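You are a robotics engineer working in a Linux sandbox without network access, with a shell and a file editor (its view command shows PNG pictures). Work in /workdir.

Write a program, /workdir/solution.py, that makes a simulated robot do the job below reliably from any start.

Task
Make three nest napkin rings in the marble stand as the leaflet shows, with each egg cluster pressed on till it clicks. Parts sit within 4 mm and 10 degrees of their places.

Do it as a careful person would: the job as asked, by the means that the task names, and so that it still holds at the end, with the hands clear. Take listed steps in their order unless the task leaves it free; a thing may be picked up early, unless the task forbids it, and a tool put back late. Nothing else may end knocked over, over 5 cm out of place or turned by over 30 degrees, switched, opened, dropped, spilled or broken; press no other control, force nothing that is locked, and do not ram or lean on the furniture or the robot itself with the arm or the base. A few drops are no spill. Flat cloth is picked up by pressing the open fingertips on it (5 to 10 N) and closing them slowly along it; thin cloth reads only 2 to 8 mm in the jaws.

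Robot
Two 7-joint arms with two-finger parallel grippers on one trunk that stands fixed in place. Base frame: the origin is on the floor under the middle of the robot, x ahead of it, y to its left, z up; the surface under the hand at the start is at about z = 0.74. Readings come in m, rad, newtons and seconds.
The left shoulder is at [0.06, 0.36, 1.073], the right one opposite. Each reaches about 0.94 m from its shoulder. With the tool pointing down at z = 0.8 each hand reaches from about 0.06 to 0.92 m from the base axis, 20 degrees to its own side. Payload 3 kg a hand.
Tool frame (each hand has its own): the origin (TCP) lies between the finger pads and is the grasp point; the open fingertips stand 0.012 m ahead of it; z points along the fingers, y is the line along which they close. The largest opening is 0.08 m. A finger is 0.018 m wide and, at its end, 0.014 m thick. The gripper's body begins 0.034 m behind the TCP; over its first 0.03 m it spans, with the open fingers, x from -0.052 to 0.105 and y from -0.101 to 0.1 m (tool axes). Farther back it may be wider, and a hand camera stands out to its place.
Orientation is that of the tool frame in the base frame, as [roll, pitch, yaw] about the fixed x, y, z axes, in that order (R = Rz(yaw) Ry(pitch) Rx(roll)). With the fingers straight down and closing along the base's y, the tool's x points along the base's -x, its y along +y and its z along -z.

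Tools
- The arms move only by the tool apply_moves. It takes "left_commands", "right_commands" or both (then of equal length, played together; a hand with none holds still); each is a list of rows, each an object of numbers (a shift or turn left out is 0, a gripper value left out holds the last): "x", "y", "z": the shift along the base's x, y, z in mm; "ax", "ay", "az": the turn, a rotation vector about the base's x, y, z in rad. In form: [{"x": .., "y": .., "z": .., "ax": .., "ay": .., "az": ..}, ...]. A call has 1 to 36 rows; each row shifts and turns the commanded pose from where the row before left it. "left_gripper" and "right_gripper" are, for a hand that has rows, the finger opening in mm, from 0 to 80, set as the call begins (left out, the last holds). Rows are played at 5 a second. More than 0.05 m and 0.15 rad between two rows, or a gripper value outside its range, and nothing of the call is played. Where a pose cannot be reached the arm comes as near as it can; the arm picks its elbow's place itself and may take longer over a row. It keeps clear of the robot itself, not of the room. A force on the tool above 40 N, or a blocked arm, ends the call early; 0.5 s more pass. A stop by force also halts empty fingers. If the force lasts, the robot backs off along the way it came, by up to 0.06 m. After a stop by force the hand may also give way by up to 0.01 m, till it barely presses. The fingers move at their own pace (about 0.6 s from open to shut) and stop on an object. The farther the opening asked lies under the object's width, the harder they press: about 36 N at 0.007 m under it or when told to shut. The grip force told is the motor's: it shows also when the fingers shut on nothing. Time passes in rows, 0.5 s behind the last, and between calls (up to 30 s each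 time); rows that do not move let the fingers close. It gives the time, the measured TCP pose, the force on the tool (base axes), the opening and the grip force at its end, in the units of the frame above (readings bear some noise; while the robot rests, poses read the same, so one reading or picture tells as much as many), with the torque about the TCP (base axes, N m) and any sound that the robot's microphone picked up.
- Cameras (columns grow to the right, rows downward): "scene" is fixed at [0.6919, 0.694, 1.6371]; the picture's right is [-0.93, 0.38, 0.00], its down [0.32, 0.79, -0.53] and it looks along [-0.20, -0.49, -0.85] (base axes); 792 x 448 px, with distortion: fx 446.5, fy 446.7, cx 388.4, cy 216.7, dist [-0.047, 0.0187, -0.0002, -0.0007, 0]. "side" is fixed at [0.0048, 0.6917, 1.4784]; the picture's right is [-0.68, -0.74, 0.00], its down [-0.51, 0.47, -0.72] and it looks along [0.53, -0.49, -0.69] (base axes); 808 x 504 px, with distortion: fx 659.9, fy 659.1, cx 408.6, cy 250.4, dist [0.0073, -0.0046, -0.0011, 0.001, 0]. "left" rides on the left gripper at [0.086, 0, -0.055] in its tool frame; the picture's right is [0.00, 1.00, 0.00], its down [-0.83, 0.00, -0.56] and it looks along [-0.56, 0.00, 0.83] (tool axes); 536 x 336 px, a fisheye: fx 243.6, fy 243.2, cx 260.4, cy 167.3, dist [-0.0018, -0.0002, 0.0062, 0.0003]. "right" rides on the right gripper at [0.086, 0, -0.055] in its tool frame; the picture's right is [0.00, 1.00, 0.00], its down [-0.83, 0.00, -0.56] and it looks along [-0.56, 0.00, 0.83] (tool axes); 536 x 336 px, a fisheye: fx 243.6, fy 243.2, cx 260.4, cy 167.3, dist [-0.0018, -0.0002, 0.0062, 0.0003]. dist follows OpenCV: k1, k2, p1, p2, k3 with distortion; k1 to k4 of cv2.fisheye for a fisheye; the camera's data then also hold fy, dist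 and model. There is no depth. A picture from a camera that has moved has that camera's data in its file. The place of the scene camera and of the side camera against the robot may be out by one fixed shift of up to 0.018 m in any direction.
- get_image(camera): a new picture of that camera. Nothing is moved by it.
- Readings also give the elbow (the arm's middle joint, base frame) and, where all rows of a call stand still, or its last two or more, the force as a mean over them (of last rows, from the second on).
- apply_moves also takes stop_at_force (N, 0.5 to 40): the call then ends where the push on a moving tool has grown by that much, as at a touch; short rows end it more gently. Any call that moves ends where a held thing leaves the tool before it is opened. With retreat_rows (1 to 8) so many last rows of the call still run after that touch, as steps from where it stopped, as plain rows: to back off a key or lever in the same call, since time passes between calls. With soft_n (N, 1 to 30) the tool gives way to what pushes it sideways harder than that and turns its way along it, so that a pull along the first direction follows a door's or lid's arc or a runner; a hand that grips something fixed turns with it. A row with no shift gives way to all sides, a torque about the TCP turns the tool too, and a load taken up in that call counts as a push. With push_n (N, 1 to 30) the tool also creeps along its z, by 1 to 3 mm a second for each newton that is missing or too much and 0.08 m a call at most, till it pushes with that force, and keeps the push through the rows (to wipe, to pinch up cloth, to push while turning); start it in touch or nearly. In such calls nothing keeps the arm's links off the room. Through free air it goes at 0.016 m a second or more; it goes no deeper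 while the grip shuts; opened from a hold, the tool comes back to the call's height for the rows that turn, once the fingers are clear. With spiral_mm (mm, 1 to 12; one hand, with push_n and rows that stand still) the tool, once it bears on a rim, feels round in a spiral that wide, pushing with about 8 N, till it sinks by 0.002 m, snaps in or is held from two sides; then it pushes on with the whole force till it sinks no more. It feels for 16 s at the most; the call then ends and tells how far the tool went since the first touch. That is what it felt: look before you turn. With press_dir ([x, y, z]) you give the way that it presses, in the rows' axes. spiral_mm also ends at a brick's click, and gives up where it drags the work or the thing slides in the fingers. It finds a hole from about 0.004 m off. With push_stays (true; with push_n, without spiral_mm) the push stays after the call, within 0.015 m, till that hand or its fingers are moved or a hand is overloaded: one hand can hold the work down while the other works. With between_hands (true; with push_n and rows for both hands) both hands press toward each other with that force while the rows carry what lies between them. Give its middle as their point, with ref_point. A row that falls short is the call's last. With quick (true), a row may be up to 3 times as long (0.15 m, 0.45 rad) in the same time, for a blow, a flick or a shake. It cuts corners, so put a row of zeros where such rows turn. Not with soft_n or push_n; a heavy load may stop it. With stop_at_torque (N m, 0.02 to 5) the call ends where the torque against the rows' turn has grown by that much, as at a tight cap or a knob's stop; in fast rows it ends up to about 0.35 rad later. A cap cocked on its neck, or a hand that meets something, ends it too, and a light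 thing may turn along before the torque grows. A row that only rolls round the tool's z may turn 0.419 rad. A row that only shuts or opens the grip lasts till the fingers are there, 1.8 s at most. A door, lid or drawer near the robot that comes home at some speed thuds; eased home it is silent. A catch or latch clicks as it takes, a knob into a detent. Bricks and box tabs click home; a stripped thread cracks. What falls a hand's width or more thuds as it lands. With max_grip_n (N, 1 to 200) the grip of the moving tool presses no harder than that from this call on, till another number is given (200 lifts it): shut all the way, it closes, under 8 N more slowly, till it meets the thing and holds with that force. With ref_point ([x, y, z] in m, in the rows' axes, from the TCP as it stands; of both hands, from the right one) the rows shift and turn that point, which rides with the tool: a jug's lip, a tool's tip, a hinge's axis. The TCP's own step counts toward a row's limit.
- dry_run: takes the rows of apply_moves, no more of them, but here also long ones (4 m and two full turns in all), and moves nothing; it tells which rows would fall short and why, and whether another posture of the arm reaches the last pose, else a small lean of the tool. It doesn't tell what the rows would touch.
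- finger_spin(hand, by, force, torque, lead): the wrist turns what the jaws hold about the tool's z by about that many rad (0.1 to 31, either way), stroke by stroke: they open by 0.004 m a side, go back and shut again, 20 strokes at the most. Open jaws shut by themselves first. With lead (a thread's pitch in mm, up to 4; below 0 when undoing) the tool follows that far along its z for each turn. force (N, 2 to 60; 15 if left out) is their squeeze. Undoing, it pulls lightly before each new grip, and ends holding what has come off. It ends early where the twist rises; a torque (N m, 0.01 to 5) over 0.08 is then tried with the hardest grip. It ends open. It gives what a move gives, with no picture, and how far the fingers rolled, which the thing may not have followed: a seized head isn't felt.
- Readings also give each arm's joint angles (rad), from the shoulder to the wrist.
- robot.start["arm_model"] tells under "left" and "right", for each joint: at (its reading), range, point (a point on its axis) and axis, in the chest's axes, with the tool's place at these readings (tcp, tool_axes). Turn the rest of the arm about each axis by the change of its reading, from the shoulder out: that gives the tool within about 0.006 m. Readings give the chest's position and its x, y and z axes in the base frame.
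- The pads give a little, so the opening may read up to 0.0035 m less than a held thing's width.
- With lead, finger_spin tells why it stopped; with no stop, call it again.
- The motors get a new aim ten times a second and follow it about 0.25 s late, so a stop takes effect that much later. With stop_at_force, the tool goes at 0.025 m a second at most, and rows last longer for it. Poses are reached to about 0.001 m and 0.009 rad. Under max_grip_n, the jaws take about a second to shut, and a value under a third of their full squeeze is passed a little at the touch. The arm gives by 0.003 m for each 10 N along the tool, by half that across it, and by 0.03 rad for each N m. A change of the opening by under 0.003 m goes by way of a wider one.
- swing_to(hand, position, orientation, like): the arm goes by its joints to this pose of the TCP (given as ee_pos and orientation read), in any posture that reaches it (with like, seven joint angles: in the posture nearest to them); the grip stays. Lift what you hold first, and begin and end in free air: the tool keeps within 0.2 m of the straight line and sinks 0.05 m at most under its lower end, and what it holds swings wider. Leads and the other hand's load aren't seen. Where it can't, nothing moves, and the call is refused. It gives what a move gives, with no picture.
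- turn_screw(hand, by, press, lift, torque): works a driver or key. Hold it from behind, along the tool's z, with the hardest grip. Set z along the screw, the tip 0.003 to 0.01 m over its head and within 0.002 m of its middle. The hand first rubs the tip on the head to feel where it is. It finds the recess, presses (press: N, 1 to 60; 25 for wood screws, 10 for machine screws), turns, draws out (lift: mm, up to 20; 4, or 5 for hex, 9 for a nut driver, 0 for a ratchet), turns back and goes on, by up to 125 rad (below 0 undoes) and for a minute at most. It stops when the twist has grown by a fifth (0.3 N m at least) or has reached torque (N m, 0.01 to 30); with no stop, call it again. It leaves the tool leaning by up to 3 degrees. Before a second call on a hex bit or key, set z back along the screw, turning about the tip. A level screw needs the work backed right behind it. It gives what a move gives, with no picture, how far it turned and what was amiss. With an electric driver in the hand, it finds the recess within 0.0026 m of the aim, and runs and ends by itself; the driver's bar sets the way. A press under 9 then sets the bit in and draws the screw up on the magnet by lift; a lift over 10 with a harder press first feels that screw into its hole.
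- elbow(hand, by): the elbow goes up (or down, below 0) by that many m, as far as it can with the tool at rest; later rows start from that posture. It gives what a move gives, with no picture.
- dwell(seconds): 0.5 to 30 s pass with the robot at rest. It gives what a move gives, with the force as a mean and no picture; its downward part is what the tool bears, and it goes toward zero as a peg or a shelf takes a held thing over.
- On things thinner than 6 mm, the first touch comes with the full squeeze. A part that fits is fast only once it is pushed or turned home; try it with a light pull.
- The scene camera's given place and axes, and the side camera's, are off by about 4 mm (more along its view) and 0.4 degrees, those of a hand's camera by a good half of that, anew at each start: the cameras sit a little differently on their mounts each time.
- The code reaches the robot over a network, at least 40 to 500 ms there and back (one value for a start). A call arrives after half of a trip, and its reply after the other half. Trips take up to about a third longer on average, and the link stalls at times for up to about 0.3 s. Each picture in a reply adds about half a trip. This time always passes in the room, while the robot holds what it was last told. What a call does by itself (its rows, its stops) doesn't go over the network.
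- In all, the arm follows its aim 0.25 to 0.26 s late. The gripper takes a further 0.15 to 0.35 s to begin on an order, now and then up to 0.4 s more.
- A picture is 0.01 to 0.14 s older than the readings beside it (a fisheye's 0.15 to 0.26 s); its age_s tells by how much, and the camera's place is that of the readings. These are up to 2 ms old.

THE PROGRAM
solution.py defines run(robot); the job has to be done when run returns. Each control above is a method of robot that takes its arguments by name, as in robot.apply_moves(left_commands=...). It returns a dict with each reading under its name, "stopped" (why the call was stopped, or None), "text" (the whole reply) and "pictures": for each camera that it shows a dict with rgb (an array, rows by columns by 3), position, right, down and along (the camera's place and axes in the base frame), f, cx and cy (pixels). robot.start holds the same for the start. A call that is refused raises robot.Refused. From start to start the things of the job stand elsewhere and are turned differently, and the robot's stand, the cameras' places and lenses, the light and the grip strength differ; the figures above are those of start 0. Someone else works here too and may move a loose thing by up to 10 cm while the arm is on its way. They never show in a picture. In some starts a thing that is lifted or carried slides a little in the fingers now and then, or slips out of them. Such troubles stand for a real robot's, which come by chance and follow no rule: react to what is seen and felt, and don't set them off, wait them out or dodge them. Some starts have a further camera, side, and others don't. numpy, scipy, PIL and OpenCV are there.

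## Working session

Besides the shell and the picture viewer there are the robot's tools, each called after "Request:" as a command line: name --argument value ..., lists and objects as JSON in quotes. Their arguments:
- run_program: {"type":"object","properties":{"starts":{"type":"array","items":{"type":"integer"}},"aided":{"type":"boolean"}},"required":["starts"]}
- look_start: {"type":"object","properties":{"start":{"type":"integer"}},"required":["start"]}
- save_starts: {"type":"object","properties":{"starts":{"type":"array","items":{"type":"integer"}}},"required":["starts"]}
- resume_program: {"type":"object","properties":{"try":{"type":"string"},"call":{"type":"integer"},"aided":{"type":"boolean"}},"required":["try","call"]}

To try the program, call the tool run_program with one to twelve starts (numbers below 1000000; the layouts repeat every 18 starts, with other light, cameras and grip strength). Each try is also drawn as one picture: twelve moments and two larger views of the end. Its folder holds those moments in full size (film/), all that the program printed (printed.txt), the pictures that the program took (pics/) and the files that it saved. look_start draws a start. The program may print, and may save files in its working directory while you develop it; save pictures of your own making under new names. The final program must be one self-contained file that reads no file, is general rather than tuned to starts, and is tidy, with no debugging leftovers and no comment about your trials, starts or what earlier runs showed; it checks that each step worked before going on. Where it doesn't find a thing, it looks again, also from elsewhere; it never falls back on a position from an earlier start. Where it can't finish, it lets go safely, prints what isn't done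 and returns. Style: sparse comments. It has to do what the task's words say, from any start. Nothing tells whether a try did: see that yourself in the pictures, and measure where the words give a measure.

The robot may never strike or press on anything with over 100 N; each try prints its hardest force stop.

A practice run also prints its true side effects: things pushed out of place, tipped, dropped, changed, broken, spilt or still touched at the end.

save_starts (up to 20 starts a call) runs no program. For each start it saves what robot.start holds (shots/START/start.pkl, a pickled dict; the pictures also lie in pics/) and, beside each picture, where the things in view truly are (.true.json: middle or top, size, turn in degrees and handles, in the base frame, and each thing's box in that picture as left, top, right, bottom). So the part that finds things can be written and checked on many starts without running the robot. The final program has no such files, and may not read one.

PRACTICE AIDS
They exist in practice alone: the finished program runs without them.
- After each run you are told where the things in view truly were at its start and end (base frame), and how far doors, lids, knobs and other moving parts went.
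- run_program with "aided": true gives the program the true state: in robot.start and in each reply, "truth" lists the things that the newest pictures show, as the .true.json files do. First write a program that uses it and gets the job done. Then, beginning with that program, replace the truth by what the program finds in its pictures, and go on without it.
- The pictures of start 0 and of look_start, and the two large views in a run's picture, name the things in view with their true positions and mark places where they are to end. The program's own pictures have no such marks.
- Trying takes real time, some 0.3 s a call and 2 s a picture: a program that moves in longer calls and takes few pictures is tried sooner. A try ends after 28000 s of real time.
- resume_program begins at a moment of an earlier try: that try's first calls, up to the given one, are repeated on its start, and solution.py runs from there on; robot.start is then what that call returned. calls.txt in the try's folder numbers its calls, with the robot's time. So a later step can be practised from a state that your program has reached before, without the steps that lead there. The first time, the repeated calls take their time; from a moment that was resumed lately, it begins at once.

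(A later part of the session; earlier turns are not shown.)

```bash
cd /workdir; cat src/d_*.py src/e_*.py
```

```text
# Finding things on the table.

class Chart:
    """A top view at one height; each cell comes from the nearest camera that sees it past the screens."""
    step = 4.0

    def __init__(self, views, z, screens=()):
        self.points = grid(z, self.step)
        nearest = np.full(self.points.shape[:2], 650.0)
        self.layers = {name: np.zeros(nearest.shape, np.float32) for name in views[0].colours}
        for view in views:
            uv = view.project(self.points)
            distance = np.linalg.norm(self.points - view.camera.p, axis=2)
            better = view.sees(uv) & (distance < nearest)
            for screen in screens:
                better &= lookup(view.shadow(screen), uv) == 0
            nearest[better] = distance[better]
            for name, layer in self.layers.items():
                layer[better] = lookup(view.colours[name], uv[better])

    def table_outline(self):
        mask = cv2.morphologyEx(np.uint8(self.layers["table"] > 0.5), cv2.MORPH_OPEN, np.ones((5, 5), np.uint8))
        largest = max(cv2.findContours(mask, cv2.RETR_EXTERNAL, cv2.CHAIN_APPROX_SIMPLE)[0], key=cv2.contourArea)
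        return np.array([self.points[row, column, :2] for column, row in cv2.convexHull(largest)[:, 0]])

    def peaks(self, pattern, angles, outline, count, spacing):
        """The poses within the outline where a pattern of (colour, points, weight) fits best."""
        cells = np.argwhere(cv2.erode(self.layers["table"], np.ones((3, 3))) < 0.5)
        cells = cells[within(outline, self.points[tuple(cells.T)], 10)]
        pad, width = 70, self.points.shape[1] + 140
        index = (cells + pad) @ [width, 1]
        scores = np.zeros((len(angles), len(cells)))
        for colour, points, weight in pattern:
            layer = np.pad(self.layers[colour], pad).ravel()
            for score, angle in zip(scores, angles):
                offsets = np.round((points @ spin(angle).T)[:, :2] / self.step).astype(int) @ [width, 1]
                score += weight * layer[offsets[:, None] + index].mean(0)
        best, poses = scores.max(0), []
        while len(poses) < count and best.max(initial=0) > 0.45:
            i = best.argmax()
            poses.append(Pose(self.points[tuple(cells[i])], spin(angles[scores[:, i].argmax()])))
            best[np.linalg.norm(cells - cells[i], axis=1) * self.step < spacing] = 0
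        return poses


def within(outline, points, margin=0.0):
    """Whether points lie inside a convex level outline, by at least the margin."""
    inward = unit(np.roll(outline, -1, axis=0) - outline)[:, ::-1] * [1, -1]
    inward *= np.sign(((outline.mean(0) - outline) * inward).sum(1))[:, None]
    return (points[..., :2] @ inward.T - (outline * inward).sum(1)).min(-1) > margin


def row_at(x, count=30):
    return dots(line([x, -205, 0], [x, 205, 0], count))


PATTERNS = {
    STAND: [("pale", dots(rectangle(140, 22, 0, 16, 3)), 0.6), ("table", dots(rectangle(140, 22, 0, 16, 3)), -0.5),
            ("table", dots(rectangle(170, 52, 0, 12, 6)), 0.4)],
    LEAFLET: [("pale", row_at(10), 0.25), ("pale", row_at(100), 0.25), ("table", row_at(-10), 0.3),
              ("table", np.array([(x, y, 0) for x in (4, 14) for y in (-240, -225, 225, 240)]), 0.2)],
    HOOP: [("pale", dots(circle(7, 0, 12)), 0.7), ("table", dots(circle(40, 0)), 0.3)],
    FERN: [("green", dots(rectangle(2, 38, 0, 1, 12)), 0.7), ("table", dots(rectangle(21, 36, 0, 0, 10)), 0.3)],
    NEST: [("brown", dots(circle(14, 0, 12)), 0.7), ("table", dots(circle(36, 0)), 0.3)],
    EGGS: [("shell", dots(circle(8, 0, 12)), 0.7), ("table", dots(circle(32, 0)), 0.3)],
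}


def confirm(shape, guesses, views, radius, swing):
    """Matches for the guesses, the most certain first. A doubtful one is tried in the next best views too."""
    def merit(pose, view):
        shown = view.sees(view.project(pose.world(shape.hull[shape.hull[:, 2] < 70]))).mean()
        return shown ** 2 / np.linalg.norm(pose.p - view.camera.p)

    matches = []
    for guess in guesses:
        found = []
        for view in sorted(views, key=lambda view: -merit(guess, view))[:3]:
            found += filter(None, [locate(shape, guess.at_height(0), view, radius, swing)])
            if found and not 0.1 < found[-1].score < 0.5:
                break
        matches += ranked(found)[:1]
    return ranked(matches)


def find_fixtures(views, built, known_stand, known_leaflet):
    """The table's outline, and matches of the stand and of the leaflet."""
    low = Chart(views, 0)
    outline = low.table_outline()
    guesses = low.peaks(PATTERNS[LEAFLET], rad(np.arange(-45, 46, 2)), outline, 3, 25)
    leaflets = confirm(LEAFLET, guesses + [known_leaflet] * bool(known_leaflet), views, 14, 0.03)
    high = Chart(views, STAND.height, [match.pose.world(LEAFLET.hull) for match in leaflets[:1]])
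    heading = known_stand.yaw if known_stand else rad(-60)
    guesses = high.peaks(PATTERNS[STAND], heading + rad(np.arange(-88, 90, 4)), outline, 3, 30)
    return outline, confirm(Assembly(built), guesses + [known_stand] * bool(known_stand), views, 16, 0.06), leaflets


def find_parts(views, outline, stand, leaflet, screens):
    """Matches of the loose parts, the most certain first."""
    matches = []
    for shape in reversed(PARTS):
        chart = Chart(views, shape.height / 2, screens)
        angles = rad(np.arange(0, 180, 10)) if shape is FERN else [0.0]
        guesses = [guess for guess in chart.peaks(PATTERNS[shape], angles, outline, 10, 30)
                   if all(apart(guess.p, match.pose.p) > 20 for match in matches if match.score > 0.45)]
        matches += confirm(shape, guesses, views, 22 if shape is HOOP else 12, np.pi)
    kept = []
    for match in ranked(matches):
        on_stand = (abs(stand.local(match.pose.p)[:2]) < [156, 38]).all()
        on_leaflet = (abs(leaflet.local(match.pose.p)[:2] - [96, 0]) < [104, 225]).all()
        if match.score > 0.27 and not (on_stand or on_leaflet) and all(apart(match.pose.p, other.pose.p) > 28 for other in kept):
            kept.append(match)
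    return kept


# Finding parts that have tumbled.

@lru_cache
def body(shape):
    """Points spread evenly through a part."""
    points = np.moveaxis(np.mgrid[-52:53:1.0, -52:53:1.0, 0.5:67:1.0], 0, -1)
    points = points[shape.inside(*np.moveaxis(points, -1, 0))]
    kept, distance = [], np.full(len(points), np.inf)
    for _ in range(64):
        kept.append(points[distance.argmax()])
        distance = np.minimum(distance, np.linalg.norm(points - kept[-1], axis=1))
    return np.array(kept)


def middle(shape, pose):
    return pose.world(body(shape).mean(0))


def attitudes(shape):
    """Orientations that cover the ways in which a part can lie. A fern looks the same from both sides."""
    step = rad(30 if shape is EGGS else 15)
    for tilt in np.arange(0, (rad(75) if shape is FERN else np.pi) + 0.01, step):
        for azimuth in np.linspace(0, 2 * np.pi, max(1, round(2 * np.pi * np.sin(tilt) / step)), endpoint=False):
            for roll in np.arange(0, shape.period - 0.01, step) if shape.period else [0]:
                yield spin(azimuth) @ turn([tilt, 0, 0]) @ spin(roll)


def colour_volume(shape, views, points, lookalikes):
    """How well the views agree that the points have the part's colour (-1 to 1), where nothing else explains it."""
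    volume = 0
    for view in views:
        evidence = np.float32(2 * view.colours[shape.patches[0][0]] - 1) * view.clear
        for hull in lookalikes:
            evidence[(view.shadow(hull, 2) > 0) & (evidence > 0)] = 0
        volume += lookup(evidence, view.project(points)) / len(views)
    return volume


def resting_places(shape, views, place, ground, lookalikes):
    """For each attitude, the origins near a place at which the part would rest, and how well its colour fits there."""
    step, size = 2.5, (100, 100, 64)
    voxels = step * np.moveaxis(np.indices(size), 0, -1) + [place[0] - 125, place[1] - 125, 0]
    volume = colour_volume(shape, views, voxels, lookalikes).reshape(-1, size[2])
    floor = voxels[:, :, 0].reshape(-1, 3)
    heights, columns = ground(floor), np.flatnonzero(length(*(floor - place).T[:2]) <= 60)
    for R in attitudes(shape):
        centre = R @ body(shape).mean(0)
        points = body(shape) @ R.T - centre
        cells = columns[:, None] + np.round(points[:, :2] / step).astype(int) @ [size[1], 1]
        z = (heights[cells] - points[:, 2]).max(1, keepdims=True) + 0.8
        colour = volume[cells, np.clip(np.round((z + points[:, 2]) / step).astype(int), 0, size[2] - 1)].mean(1)
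        best = np.argsort(-colour)[:40]
        yield R, (floor[columns] + z * UP - centre)[best], colour[best]


def rough_fit(shape, R, origins, view):
    """For each origin, how near the part's outline comes to edges of its direction."""
    pose = Pose(origins[0], R)
    outline = visible(shape, pose, view)
    points = pose.world(outline[:, :3])
    normals = view.normals(points, outline[:, 3:] @ R.T)[1]
    layers = np.round(np.arctan2(normals[:, 1], normals[:, 0]) * 8 / np.pi).astype(int) % 8
    rows, columns = view.clear.shape
    uv = np.clip(view.project(points + (origins - origins[0])[:, None]) + 0.5, 0, [columns - 1, rows - 1]).astype(int)
    return view.spread_grain[layers, uv[..., 1], uv[..., 0]].sum(1) / max(len(points), 40)


def find_tumbled(shape, views, place, ground, lookalikes):
    """Scores and poses for a part that may lie any way up near a place, the likeliest first."""
    rough = []
    for R, origins, colour in sorted(resting_places(shape, views, place, ground, lookalikes), key=lambda rest: -rest[2][0])[:300]:
        merit = np.mean([rough_fit(shape, R, origins, view) for view in views], axis=0) + 0.5 * colour
        rough.append((merit.max(), Pose(origins[merit.argmax()], R)))
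    found = []
    for _, pose in sorted(rough, key=lambda pair: -pair[0])[:20]:
        freedom = np.repeat([3, 0.02 if shape is FERN else 0.1], 3)
        pose = refine(shape, pose, views, freedom, Pose(middle(shape, pose)), (5, 4, 3, 2, 1.5))
        if shape is FERN:
            pose = along_leaves(pose, views[0])
        matches = [Match(shape, pose, view) for view in views]
        explained = sum(match.score * len(match.points) ** 0.65 for match in matches)
        found.append((explained, np.mean([match.score for match in matches]), pose))
    return [(score, pose) for _, score, pose in sorted(found, key=lambda item: -item[0])]


# The arms.

class Setback(Exception):
    """Something isn't as expected, so the table has to be looked over again."""


HAND_CORNERS = np.array([(110, 16, -48), (110, -16, -48), (-53, 21, -45), (-53, -21, -45),
                         *itertools.product((-21, 21), (-101, 101), [-34])], float)
HOVER = 140.0


def fingertips(gap):
    return np.array([(x, s * (gap / 2 + y), 12) for x in (-9, 9) for s in (-1, 1) for y in (0, 14)])


def level_tool(x, y, z, yaw=0.0, pitch=0.0):
    return Pose([x, y, z], spin(yaw) @ turn([0, pitch, 0]) @ DOWN)


def clearance(tool, gap, obstacles, load=None):
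    """How far the hand, and the points that it carries, stay from the obstacles and the table, less a margin."""
    g = gap / 2
    boxes = [((-9, g, -8), (9, g + 14, 12), 1.5), ((-10, g, -34), (10, g + 27, -8), 1.5),
             ((-21, 0, -110), (21, 101, -34), 6), ((-53, 0, -110), (0, 21, -45), 6),
             ((0, 0, -110), (110, 16, -48), 6), ((-75, 0, -300), (75, 75, -110), 6)]
    headroom = tool.world(HAND_CORNERS)[:, 2].min() - 8
    if load is not None:
        headroom = min(headroom, tool.world(load)[:, 2].min() + 2)
        load = np.c_[load[:, 0], abs(load[:, 1]), load[:, 2]]
        boxes.append((load.min(0) * [1, 0, 1], load.max(0), 0))
    low, high, margin = (np.array(column, float) for column in zip(*boxes))
    local = tool.local(obstacles)
    local = local[(local ** 2).sum(1) < 330 ** 2]
    local[:, 1] = abs(local[:, 1])
    outside = np.maximum(np.maximum(low - local[:, None], local[:, None] - high), 0)
    return (np.sqrt((outside ** 2).sum(2)) - margin).min(initial=headroom)


class Arm:
    TOOL_LENGTH, WRIST_OFFSET, FOLDED, STRETCHED = 207.0, 88.0, 225.0, 719.0

    def __init__(self, robot, side):
        self.robot, self.side = robot, side
        self.sign = 1 if side == "left" else -1
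        start = robot.start
        self.shoulder = 1000 * (np.array(start["chest position"]) + start["arm_model"][side]["point"][0])
        self.rest = level_tool(380, 470 * self.sign, 440)
        self.mount = np.r_[np.zeros(6), TABLE_GUESS]
        self.calibrated = False
        self.bias = Pose()
        self.load = self.held = self.grasp = None
        self.failed = []
        self.read(start)
        self.command = self.reading
        self.tone = View(start["pictures"][side], self.gap, self.mount).table_tone

    def read(self, reply):
        self.reading = Pose(1000 * np.array(reply[f"{self.side}_ee_pos"]),
                            Rotation.from_euler("xyz", reply[f"{self.side}_orientation"]).as_matrix())
        self.gap = 1000 * reply[f"{self.side}_finger_gap"]
        self.joints = reply[f"{self.side}_joint angles"]
        self.stopped, self.text = reply["stopped"], reply["text"]

    @property
    def pose(self):
        """The tool's pose, made to agree with the latest picture."""
        return self.reading.raised(-self.mount[6]) @ self.bias

    @property
    def aim(self):
        """Where the tool was sent; it comes to rest a little to this side or that."""
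        return self.command.raised(-self.mount[6]) @ self.bias

    @property
    def parked(self):
        return np.linalg.norm(self.pose.p - self.rest.p) < 20

    def look(self):
        view = View(self.robot.get_image(camera=self.side)["pictures"][self.side], self.gap, self.mount, self.tone)
        self.bias = self.reading.raised(-self.mount[6]).inverse() @ view.tool
        return view

    def twist(self, tool):
        """How far the last joint is from the middle of its range, and the yaw that the middle gives."""
        middle = np.arctan2(tool.p[1] - self.shoulder[1], tool.p[0] - self.shoulder[0]) - self.sign * rad(45)
        return wrap(np.arctan2(-tool.R[1, 0], -tool.R[0, 0]) - middle), middle

    def wrist(self, tool):
        flange = tool.p - self.TOOL_LENGTH * tool.R[:, 2]
        aside = (self.shoulder - UP * self.mount[6] - flange) @ tool.R[:, :2]
        return flange + self.WRIST_OFFSET * tool.R[:, :2] @ unit(aside)

    def strain(self, tool):
        """A cost for how near this pose is to the arm's limits; infinite beyond them, and where it has failed before."""
        if any(apart(tool.p, other.p) < 20 and tool.angle_to(other) < 0.15 for other in self.failed):
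            return np.inf
        span = np.linalg.norm(self.wrist(tool) + UP * self.mount[6] - self.shoulder)
        slack = min(self.STRETCHED - span, span - self.FOLDED)
        twist = abs(self.twist(tool)[0])
        across = -self.sign * tool.p[1]
        if slack < 10 or twist > rad(150) or across > 380 or tool.p[0] < 230:
            return np.inf
        return 0.12 * max(0.0, 50 - slack) + 0.4 * twist ** 2 + 0.02 * max(0.0, across - 220)

    def sweep(self, start, goal, shares):
        """Poses on the straight way to the goal, turning so that the wrist stays within its range."""
        swing = sum(self.twist(goal)) - sum(self.twist(start))
        rest = between(start.R, spin(-swing) @ goal.R)
        return [Pose(start.p + s * (goal.p - start.p), spin(s * swing) @ turn(s * rest) @ start.R) for s in shares]

    def steps(self, start, goal, stride, angle):
        """How many steps of that length and turn the way to the goal takes."""
        middle = self.sweep(start, goal, [0.5])[0]
        return max(np.linalg.norm(goal.p - start.p) / stride, 2 * start.angle_to(middle) / angle, 1e-6)

    def rows(self, poses):
        return [dict(zip(("x", "y", "z", "ax", "ay", "az"), map(float, np.r_[b.p - a.p, between(a.R, b.R)])))
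                for a, b in zip(poses, poses[1:])]

    def manages(self, tool, obstacles):
        """Whether the joints allow a steeply leaning pose, with the wrist clear of everything."""
        wrist = self.wrist(tool)
        if np.linalg.norm(obstacles - wrist, axis=1).min(initial=wrist[2]) < 90:
            return False
        rows = self.rows(self.sweep(self.aim, tool.at_height(HOVER), np.linspace(0, 1, 7)) + [tool])
        return f"{self.side} hand would fall short" not in self.robot.dry_run(**{f"{self.side}_commands": rows})

    def expect(self, tool, tolerance):
        if np.linalg.norm(self.pose.p - tool.p) > tolerance or self.pose.angle_to(tool) > 0.1:
            self.failed.append(tool)
            raise Setback(f"the {self.side} hand didn't get to where it was sent")

    def play(self, poses, gap=None, **options):
        options[f"{self.side}_commands"] = self.rows(poses)
        if gap is not None:
            options[f"{self.side}_gripper"] = float(gap)
        self.read(self.robot.apply_moves(**options))
        end = Pose(self.command.p + poses[-1].p - poses[0].p, poses[-1].R @ poses[0].R.T @ self.command.R)
        if self.stopped:
            way = unit(end.p - self.command.p)
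            end = end.shifted(way * (way @ (self.reading.p - end.p)))
        miss = self.reading.p - end.p
        trust = 1.0 if np.linalg.norm(miss) > 3 or end.angle_to(self.reading) > 0.04 else 0.25
        self.command = Pose(end.p + trust * miss, turn((1 - trust) * between(self.reading.R, end.R)) @ self.reading.R)
        if self.load and (self.gap < 0.5 * self.grasp.width or "left the tool" in (self.stopped or "")):
            name = self.load.name
            self.open(self.grasp.width + 14)
            raise Setback(f"the {name} slipped out of the fingers")

    def glide(self, *goals, gap=None, still=0):
        """Move through free air by way of these poses, starting and ending gently.

        Turning the hand swings the elbow out to the side, so long turns go in stages and it is raised again between.
        """
        way = [self.aim, *goals]
        marks = np.cumsum([0] + [self.steps(a, b, 17 if self.load else 28, 0.088) for a, b in zip(way, way[1:])])
        turning = sum(self.steps(a, b, np.inf, rad(75)) for a, b in zip(way, way[1:]))
        calls = int(max(marks[-1] / 30, turning)) + 1
        shares = (1 - np.cos(np.linspace(0, np.pi, int(marks[-1] / calls) + 4)[1:])) / 2
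        for call in range(calls):
            if marks[-1] > 5 and abs(self.joints[2]) > 0.35:
                self.read(self.robot.elbow(hand=self.side, by=0.15))
            places = np.interp((call + shares) / calls * marks[-1], marks, np.arange(len(way)))
            legs = np.minimum(places.astype(int), len(way) - 2)
            poses = [self.sweep(way[leg], way[leg + 1], [place - leg])[0] for place, leg in zip(places, legs)]
            self.play([self.aim] + poses + poses[-1:] * still, gap)
            if self.stopped:
                raise Setback(f"the {self.side} arm was stopped: {self.stopped}")

    def rise(self, by, still=0):
        self.glide(self.aim.raised(by), still=still)

    def feel(self, z, force, stride):
        """Go straight down to a height, slowly and no farther than a touch. Tells whether there was one."""
        goal = self.aim.at_height(z)
        count = min(int(self.steps(self.aim, goal, stride, 1)) + 1, 36)
        self.play(self.sweep(self.aim, goal, np.linspace(0, 1, count + 1)), stop_at_force=force)
        return bool(self.stopped)

    def close(self):
        self.play([self.aim] * 8, 0, max_grip_n=20)

    def open(self, gap):
        self.load = None
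        self.play([self.aim] * 5, gap)

    def travel(self, goals, obstacles, gap=None, still=0):
        """Go by way of these poses, clear of the obstacles. An empty hand keeps high; a load goes up only where it has to."""
        start, goal = self.aim, goals[-1]
        load = self.held.world(self.load.hull) if self.load else None
        way = [start]
        for pose in goals:
            way += self.sweep(way[-1], pose, np.linspace(0, 1, int(self.steps(way[-1], pose, 12, 0.1)) + 2)[1:])
        width, levels = max(self.gap, gap or 0), []
        for pose in way:
            level = min(start.p[2], goal.p[2])
            while level < 360 and clearance(pose.at_height(level), width, obstacles, load) < 12:
                level += 6
            levels.append(level)
        if not self.load:
            levels = [max(*levels, HOVER if apart(start.p, goal.p) > 40 else 0)] * len(way)
        levels[0], levels[-1] = max(levels[0], start.p[2]), max(levels[-1], goal.p[2])
        slopes = (20 if self.load else 8) * abs(np.arange(len(way))[:, None] - np.arange(len(way)))
        way = [pose.at_height(level) for pose, level in zip(way, (levels - slopes).max(1))]
        if way[0].p[2] > start.p[2] + 3:
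            self.glide(way[0])
        if way[-1].p[2] > goal.p[2] + 3:
            self.glide(*way[1:], gap=gap)
            way = [way[-1], goal]
        self.glide(*way[1:-1], goal, gap=gap, still=still)
        self.expect(goal, 8)
```

```bash
cd /workdir; cat src/f_*.py src/z_dev.py
```

```text
# Grasps.

class Grasp:
    """The tool's pose in a part's frame as it comes in and once it has closed.

    The two differ in a skewed grasp, where the closing fingers turn the part. An interim grasp only serves to put
    the part down again, and rest is the part's pose on the table then.
    """

    def __init__(self, width, opening, closed, cost, skew=0.0, interim=False, rest=Pose()):
        self.width, self.opening, self.closed, self.cost, self.interim, self.rest = width, opening, closed, cost, interim, rest
        self.tool = Pose(R=spin(skew)) @ closed


def from_above(width, opening, tips, yaws, aside=0.0, skew=0.0, interim=False):
    """Grasps of an upright part, with the fingertips that far above its foot."""
    for yaw, pitch in itertools.product(rad(yaws), rad([0, -12, 12, -22, 22])):
        contact = level_tool(0, 0, tips + 5 * np.cos(pitch) + 9 * abs(np.sin(pitch)), yaw, pitch)
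        cost = 20 * abs(pitch) + (8 + 8 * abs(skew) if skew else 0)
        yield Grasp(width, opening, contact @ Pose([0, aside, -7]), cost, skew, interim)


GRASPS = {
    HOOP: [*from_above(22, 46, 32, [0, 180]), *from_above(4, 24, 50, np.arange(0, 360, 30), interim=True)],
    FERN: [grasp for skew, opening in ((0, 34), (-25, 52), (25, 52), (-47, 70), (47, 70))
           for grasp in from_above(17, opening, 1.5, [90, 270], skew=rad(skew))],
    NEST: [*from_above(49.5, 70, 2.5, np.arange(0, 360, 20))],
    EGGS: [*from_above(27.5, 50, 10.5, [30, 150, 270], aside=2.3), *from_above(27.5, 50, 10.5, [90, 210, 330], aside=-2.3)],
}

# For tumbled parts: the middle, direction and width of each pinch.
PINCHES = {
    HOOP: [(UP * HOOP.middle, turn([0, a, 0])[:, 0], 47.8) for a in rad(np.arange(-45, 46, 15))]
    + [(point, np.array([0.0, 1.0, 0.0]), 22) for point in dots(HOOP.upright(circle(20, 0, 10)))],
    FERN: [(np.array([0.0, y, FERN.leaf]), np.array([1.0, 0.0, 0.0]), 17) for y in (0, -28, 28)],
    NEST: [(UP * 7, spin(a)[:, 0], 49.5) for a in rad(np.arange(0, 180, 15))],
    EGGS: [(centre * [share, share, 1], spin(a) @ unit(centre * [1, 1, 0]), width)
           for centre in EGGS.centres for share, a, width in ((0.25, 0, 27.5), (-0.5, np.pi / 2, 31))],
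}

# The axes with which a part can be stood on the table, how far from upright it still settles so, and a cost.
SETTLING = {
    HOOP: [(UP, rad(17), 0), ((0, 1, 0), rad(40), 35), ((0, -1, 0), rad(40), 35)],
    FERN: [(UP, rad(50), 0)],
    NEST: [(UP, rad(80), 0)],
    EGGS: [(UP, rad(35), 0)],
}

# Directions, in the tool's frame, that may point up.
LEANS = np.array([(turn([roll, 0, 0]) @ turn([0, pitch, 0]) @ DOWN)[2]
                  for roll in rad(np.arange(-24, 25, 3)) for pitch in rad(np.arange(-48, 49, 1.5))])


def best_rest(shape, closed, opening):
    """A cost, and the pose in which to let go of a part that is held so, for it to settle upright."""
    ups = LEANS @ closed.R.T
    foot = (shape.hull @ ups.T).min(0)
    free = (closed.world(HAND_CORNERS) @ ups.T).min(0) > foot + 10
    free &= (closed.world(fingertips(opening)) @ ups.T).min(0) > foot + 1
    costs = []
    for axis, tolerance, extra in SETTLING[shape]:
        share = np.arccos(np.clip(ups @ axis, -1, 1)) / tolerance
        costs.append(extra + 20 * share + 50 * (share > 1))
    cost = np.where(free, np.min(costs, axis=0) + 3 * np.arccos(-LEANS[:, 2]), np.inf)
    best = cost.argmin()
    R = Rotation.align_vectors(UP, ups[best])[0].as_matrix()
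    return cost[best], Pose([*-(R @ body(shape).mean(0))[:2], -foot[best]], R)


def rough_pinches(shape, pose):
    """Pinches right across a part from any side; the fingers may turn it as they close."""
    centre = body(shape).mean(0)
    for angle in rad(np.arange(0, 180, 15)):
        direction = spin(angle)[:, 0] @ pose.R
        extent = (shape.hull - centre) @ direction
        if np.ptp(extent) < 62:
            yield centre + direction * (extent.max() + extent.min()) / 2, direction, np.ptp(extent)


def pinches(shape, pose, ground):
    """Grasps of a part that lies any way up, with the fingers closing nearly level."""
    if pose.tilt < 0.1:
        yield from GRASPS[shape]
    options = [(*pinch, 0) for pinch in PINCHES[shape]] + [(*pinch, 70) for pinch in rough_pinches(shape, pose)]
    for (centre, direction, width, risk), sign in itertools.product(options, (1, -1)):
        closing, opening = sign * pose.R @ direction, width + 18
        if abs(closing[2]) > 0.5:
            continue
        across = unit(np.cross(UP, closing))
        steep = np.c_[across, closing, np.cross(across, closing)]
        for pitch, x, z in itertools.product(rad(np.arange(-48, 49, 4)), (0, -5, 5), (9, 4)):
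            tool = Pose(pose.world(centre), steep @ turn([0, pitch, 0])) @ Pose([-x, 0, -z])
            tips = tool.world(fingertips(opening))
            if (tips[:, 2] - ground(tips)).min() > 1.2 and tool.world(HAND_CORNERS)[:, 2].min() > 9:
                closed = pose.inverse() @ tool
                cost, rest = best_rest(shape, closed, opening)
                cost += risk + 3 * abs(pitch) + 25 * closing[2] ** 2 + 0.3 * abs(x) + 0.3 * (z - 4)
                yield Grasp(width, opening, closed, cost, interim=True, rest=rest)


def cheapest(candidates, bound, cost):
    """The least cost and its candidate. The bound is a quick estimate that never exceeds the cost."""
    best = np.inf, None
    for estimate, candidate in sorted(((bound(candidate), candidate) for candidate in candidates), key=lambda pair: pair[0]):
        if estimate >= best[0]:
            break
        best = min(best, (cost(candidate), candidate), key=lambda pair: pair[0])
    return best


def crowding(tool, opening, obstacles):
    """A cost for how near the hand comes to things on its way down to this pose; infinite if it would touch."""
    near = obstacles[length(*(obstacles - tool.p).T[:2]) < 220]
    room = clearance(tool, opening, np.vstack([near - UP * z for z in (0, 15, 40)]))
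    return max(0.0, 10 - room) if room > 1 else np.inf


# What is known of the table.

class Part:
    """A loose part. It is sure if it has lain there from the start, or has been seen from close by."""

    def __init__(self, shape, pose, sure=True):
        self.shape, self.pose, self.sure = shape, pose, sure

    @property
    def hull(self):
        return self.pose.world(self.shape.hull)

    @property
    def tumbled(self):
        return self.pose.tilt > 0.15 or abs(self.pose.p[2]) > 5


class Site:
    def __init__(self):
        self.stand = self.leaflet = self.outline = self.chart = None
        self.loose = []
        self.built = [0] * len(STAND.pockets)

    def vacancies(self, shape):
        """The pockets that still lack a part of this shape."""
        return [index for index, count in enumerate(self.built) if count <= PARTS.index(shape)]

    def stock(self, shape):
        """The likeliest loose parts of a shape, no more than are still needed."""
        parts = sorted((part for part in self.loose if part.shape is shape), key=lambda part: not part.sure)
        return parts[:len(self.vacancies(shape))]

    def lacks(self, shape):
        return sum(part.sure for part in self.stock(shape)) < len(self.vacancies(shape))

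    def pocket(self, index):
        return self.stand @ Pose([STAND.pockets[index], 0, 0])

    def seats(self, shape, index):
        """The poses in which a part looks as it does in the leaflet."""
        count = {HOOP: 2, FERN: 2, NEST: 12, EGGS: 1}[shape]
        seat = self.pocket(index).raised(SEAT[shape])
        return [seat.turned(2 * np.pi * i / count) for i in range(count)]

    def fixtures(self, but=None):
        rings = [self.pocket(i).world(RINGS[count].hull) for i, count in enumerate(self.built) if i != but]
        return [self.stand.world(STAND.hull), self.leaflet.world(LEAFLET.hull), *rings]

    def obstacles(self, but=None):
        """Points on everything, but for one loose part or the ring in one pocket. The table's far edges count as walls."""
        if self.leaflet is None:
            return np.zeros((0, 3))
        edge = dots(*(line([*a, 0], [*b, 0], int(apart(a, b) / 15) + 1)
                      for a, b in zip(self.outline, np.roll(self.outline, 1, axis=0))))
        walls = [edge[edge[:, 0] > self.outline[:, 0].min() + 100] + UP * z for z in range(0, 161, 40)]
        return np.vstack(self.fixtures(but) + walls + [part.hull for part in self.loose if part is not but])

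    def berth(self):
        """Points around the stand that a load clears, in case the stand has been moved."""
        return self.stand.world(dots(*(rectangle(150 + wide, 32 + wide, RINGS[max(self.built)].top, 20, 8) for wide in (20, 60))))

    def ground(self, points, shape=None):
        """The height of the stand or the table under the points; for a shape, also that of its open seats."""
        x, y, _ = self.stand.local(points).T
        heights = np.where((abs(x) < 150) & (abs(y) < 32), STAND.height, 0.0)
        for pocket, count in zip(STAND.pockets, self.built):
            if shape is not HOOP and shape in PARTS[count:count + 1]:
                heights[length(x - pocket, y) < 9] = SEAT[shape]
        return heights

    def update(self, views):
        outline, stands, leaflets = find_fixtures(views, self.built, self.stand, self.leaflet)
        for name, matches, least in (("stand", stands, 0.42 if any(self.built) else 0.6), ("leaflet", leaflets, 0.55)):
            if not matches or matches[0].score < least:
                raise Setback(f"the {name} wasn't found")
        first, known = self.stand is None, [part for part in self.loose if part.sure]
        self.stand, self.leaflet, self.outline = stands[0].pose, leaflets[0].pose, outline
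        self.chart = Chart(views, 10, self.fixtures())
        self.loose = [Part(part.shape, part.pose, sure=False) for part in known if part.tumbled]
        for match in find_parts(views, outline, self.stand, self.leaflet, self.fixtures()):
            unmoved = any(part.shape is match.shape and not part.tumbled and apart(part.pose.p, match.pose.p) < 12 for part in known)
            self.loose.append(Part(match.shape, match.pose, (first or unmoved) and self.lacks(match.shape)))

    def suspects(self, shape, scene):
        """Places where a missing part may be, given the scene of the last trouble."""
        pattern = [(shape.patches[0][0], dots(circle(6, 0, 8)), 1.0)]
        blobs = [pose.p for pose in self.chart.peaks(pattern, [0.0], self.outline, 40, 40)
                 if all(apart(pose.p, part.pose.p) > 45 for part in self.loose if part.sure)]
        places = [part.pose.p for part in self.stock(shape) if not part.sure] + scene
        places += sorted(blobs, key=lambda blob: sum(apart(blob, point) for point in scene))[:4]
        places += [self.pocket(index).p for index in range(len(self.built))]
        return [place for i, place in enumerate(places) if all(apart(place, other) > 30 for other in places[:i])]

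    def identify(self, shape, views, place):
        """Look for a further part of a shape near a place, lying any way up, and take note of it."""
        placed = [Part(part, self.pocket(i).raised(SEAT[part])) for i, count in enumerate(self.built) for part in PARTS[:count]]
        known = [part for part in self.loose + placed if part.sure and apart(part.pose.p, place) < 220]
        pale = (HOOP, EGGS)
        lookalikes = [part.hull for part in known if part.shape is shape or shape in pale and part.shape in pale]
        lookalikes += [self.stand.world(STAND.hull)] * (shape in pale)
        for score, pose in find_tumbled(shape, views, place, lambda points: self.ground(points, shape), lookalikes):
            centre = middle(shape, pose)
            if score > 0.4 and all(np.linalg.norm(centre - middle(part.shape, part.pose)) > 15 for part in known if part.shape is shape):
                self.loose = [part for part in self.loose if part.sure or apart(part.pose.p, centre) > 35]
                return self.note(Part(shape, pose))

    def note(self, part):
        """Count a part that has fallen right into its seat as built, and any other as loose."""
        for index, count in enumerate(self.built):
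            if part.shape is not EGGS and count == PARTS.index(part.shape):
                seat = min(self.seats(part.shape, index), key=part.pose.angle_to)
                askew = part.pose.tilt if part.shape is NEST else part.pose.angle_to(seat)
                if np.linalg.norm(part.pose.p - seat.p) < 3.5 and askew < rad(7):
                    self.built[index] += 1
                    return
        if not part.tumbled:
            part.pose = Pose(part.pose.p * [1, 1, 0], spin(part.pose.yaw))
        self.loose.insert(0, part)

    def verify(self, view):
        """Make sure that a close view doesn't show bare table where the stand or a part should be."""
        things = [(STAND, self.stand, 0.3, 0.4)] + [(part.shape, part.pose, 0.6, 0.8) for part in self.loose if part.sure]
        for shape, pose, shown, bare in things:
            points = pose.world(np.vstack([points for _, points in shape.patches]))
            uv = view.project(points)
            seen = view.sees(uv) & (np.linalg.norm(points - view.camera.p, axis=1) < 300)
            if seen.mean() > shown and lookup(view.colours["table"], uv[seen]).mean() > bare:
                self.forget(pose)
                raise Setback(f"the {shape.name} is no longer where it was")

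    def forget(self, pose):
        self.loose = [part for part in self.loose if part.pose is not pose]

    def inner_spots(self):
        spots = grid(0, 25).reshape(-1, 3)
        return spots[within(self.outline, spots, 80) & (spots[:, 0] > 350)]

    def room(self, points):
        return cKDTree(self.obstacles()[:, :2]).query(points[..., :2], distance_upper_bound=100)[0]

    def free_spots(self):
        """Places on the table to put a part down, those with room and near the middle first."""
        spots = self.inner_spots()
        room = self.room(spots)
        merit = np.minimum(room, 85) - 0.08 * length(spots[:, 0] - 520, spots[:, 1] - self.stand.p[1] / 2)
        chosen = []
        for i in np.argsort(-merit):
            if room[i] > 58 and all(apart(spots[i], other) > 40 for other in chosen):
                chosen.append(spots[i])
        return chosen

    def bends(self, start, goal):
        """Points at which a carry may bend, those first that keep it short and over bare table."""
        bends = np.vstack([(start + goal) / 2, self.inner_spots()])
        shares, cost = np.linspace(0, 1, 30)[:, None, None], 0
        for end in (start, goal):
            exposure = ramp(self.room(end + shares * (bends - end)), 60, 20).mean(0)
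            cost += length(*(bends - end).T[:2]) * (1 + 6 * exposure)
        return bends[np.argsort(cost)]


# ---- development tail ----
import pickle, time, traceback, sys
np.set_printoptions(precision=1, suppress=True, linewidth=220)
_LOG = open('log.txt', 'w'); _SHOTS = []; _ST = {'n': 0, 'clock': 0, 'truth': None}
def _log(*a):
    print(f"[{_ST['n']} {_ST['clock']:.0f}s]", *a, file=_LOG, flush=True)
def _pp(p): return f"{p.p} yaw {np.degrees(p.yaw):.1f} tilt {np.degrees(p.tilt):.1f}"
def _tp(p): return f"{p.p} yaw {np.degrees(Pose(R=p.R @ DOWN).yaw):.1f} tilt {180 - np.degrees(p.tilt):.1f}"
class _Robot:
    def __init__(s, r): s.r = r; s.start = r.start; s.Refused = r.Refused
    def __getattr__(s, k):
        f = getattr(s.r, k)
        def g(**kw):
            _ST['n'] += 1
            o = f(**kw); _ST['clock'] = o.get('clock', _ST['clock']) or _ST['clock']
            if o.get('truth'): _ST['truth'] = o['truth']
            if k == 'apply_moves':
                side = 'left' if 'left_commands' in kw else 'right'
                rows = kw[side + '_commands']
                extra = [l[:220] for l in o['text'].split('\n') if l.strip() and not l.startswith(('left_', 'right_', 'chest', 'clock', 'stopped', 'truth', side + ' joints allow', 'left joints', 'right joints'))]
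                _log('   ', side[0], len(rows), np.array([sum(r.get(c, 0) for r in rows) for c in 'xyz']), {a: b for a, b in kw.items() if 'commands' not in a},
                     '->', np.array(o[side + '_ee_pos']) * 1000, 'gap', round(o[side + '_finger_gap'] * 1000, 1), 'F', o[side + '_wrist_force'], (o['stopped'] or '')[:200], extra or '')
            return o
        return g
def _wrap(owner, name, after):
    f = owner[name] if isinstance(owner, dict) else getattr(owner, name)
    def g(*a, **k):
        r = f(*a, **k)
        try: after(r, *a, **k)
        except Exception: _log('DEVERR', traceback.format_exc()[-300:])
        return r
    if isinstance(owner, dict): owner[name] = g
    else: setattr(owner, name, g)
def _shot(view, arm):
    view.no = len(_SHOTS)
    _SHOTS.append(dict(cam=view.data, gap=view.gap, mount=arm.mount.copy(), tone=arm.tone, side=arm.side, call=_ST['n'], fits=[], truth=_ST['truth'],
                       load=arm.load and arm.load.name, held=arm.load and (arm.held.p, arm.held.R)))
    _log('look', view.no, arm.side, _tp(view.tool), 'bias', arm.bias.p, np.degrees(between(np.eye(3), arm.bias.R)))
def _name(s): return getattr(s, 'name', None) or (f'ring{len(s.parts)}' if hasattr(s, 'parts') else 'stand')
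def _fit(m, shape, guess, view, *a, **k):
    if m: _SHOTS[view.no]['fits'].append((_name(shape), m.pose.p, m.pose.R, m.score))
    if sys._getframe(2).f_code.co_name not in ('confirm', 'calibrate', '<listcomp>'):
        _log('fit', _name(shape), m and f"{_pp(m.pose)} off {view.tool.R.T @ (m.pose.p - guess.p)} rot {np.degrees(view.tool.R.T @ between(guess.R, m.pose.R))} score {m.score:.2f} e {m.edge:.2f} c {m.colour:.2f} n {len(m.points)}")
_wrap(Arm, 'look', _shot); _wrap(globals(), 'locate', _fit); _wrap(globals(), 'locate_held', _fit)
_wrap(globals(), 'calibrate', lambda r, m, g: _log('calibrate', np.round(m, 2).tolist(), [(_name(x[0].shape), len(x)) for x in g]))
_wrap(Site, 'update', lambda r, s, v: _log('site stand', _pp(s.stand), 'leaflet', _pp(s.leaflet), *[f"\n      {p.shape.name} {_pp(p.pose)} {p.sure}" for p in s.loose]))
_wrap(Job, 'approach', lambda r, j, arm, part, g: _log('APPROACH', r, part.shape.name, _pp(part.pose), arm.side, 'interim' * g.interim, _tp(part.pose @ g.tool)))
_wrap(Job, 'grip', lambda r, j, arm, part, g: _log('GRIP', part.shape.name, _pp(part.pose), arm.side, 'width', g.width, 'cost', round(g.cost, 1), 'rest', _pp(g.rest), 'tool', _tp(part.pose @ g.tool)))
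def _found(r, shape, views, place, *a):
    _log('TUMBLED', shape.name, place, *[f"\n      {s:.2f} {_pp(p)}" for s, p in r[:3]])
    print('exam', shape.name[:4], f"{r[0][0]:.2f} t{np.degrees(r[0][1].tilt):.0f}", _ST['n'])
    for v in views: _SHOTS[v.no]['fits'].append((shape.name, r[0][1].p, r[0][1].R, r[0][0]))
_wrap(globals(), 'find_tumbled', _found)
_wrap(Arm, 'manages', lambda r, arm, tool, o: _log('manages', r, arm.side, _tp(tool)))
_wrap(Job, 'lower', lambda r, j, arm, seat, rim: (_log('LOWER', arm.load.name, r, (arm.pose @ arm.held).p - seat.p), r or print('miss', arm.load.name, _ST['n'])))
_wrap(Job, 'put_down', lambda r, *a: (_log('PUT DOWN'), print('put down', _ST['n'])))
_wrap(Setback, '__init__', lambda r, s, *a: _log('SETBACK', *a))
_run = run
def run(robot):
    t0 = time.process_time()
    try: _run(_Robot(robot))
    except Exception:
        _log(traceback.format_exc()); print(traceback.format_exc()[-500:])
    finally:
        pickle.dump(_SHOTS, open('shots.pkl', 'wb'))
        print('calls', _ST['n'], 'pics', len(_SHOTS), 'clock', _ST['clock'], 'cpu', round(time.process_time() - t0))
```

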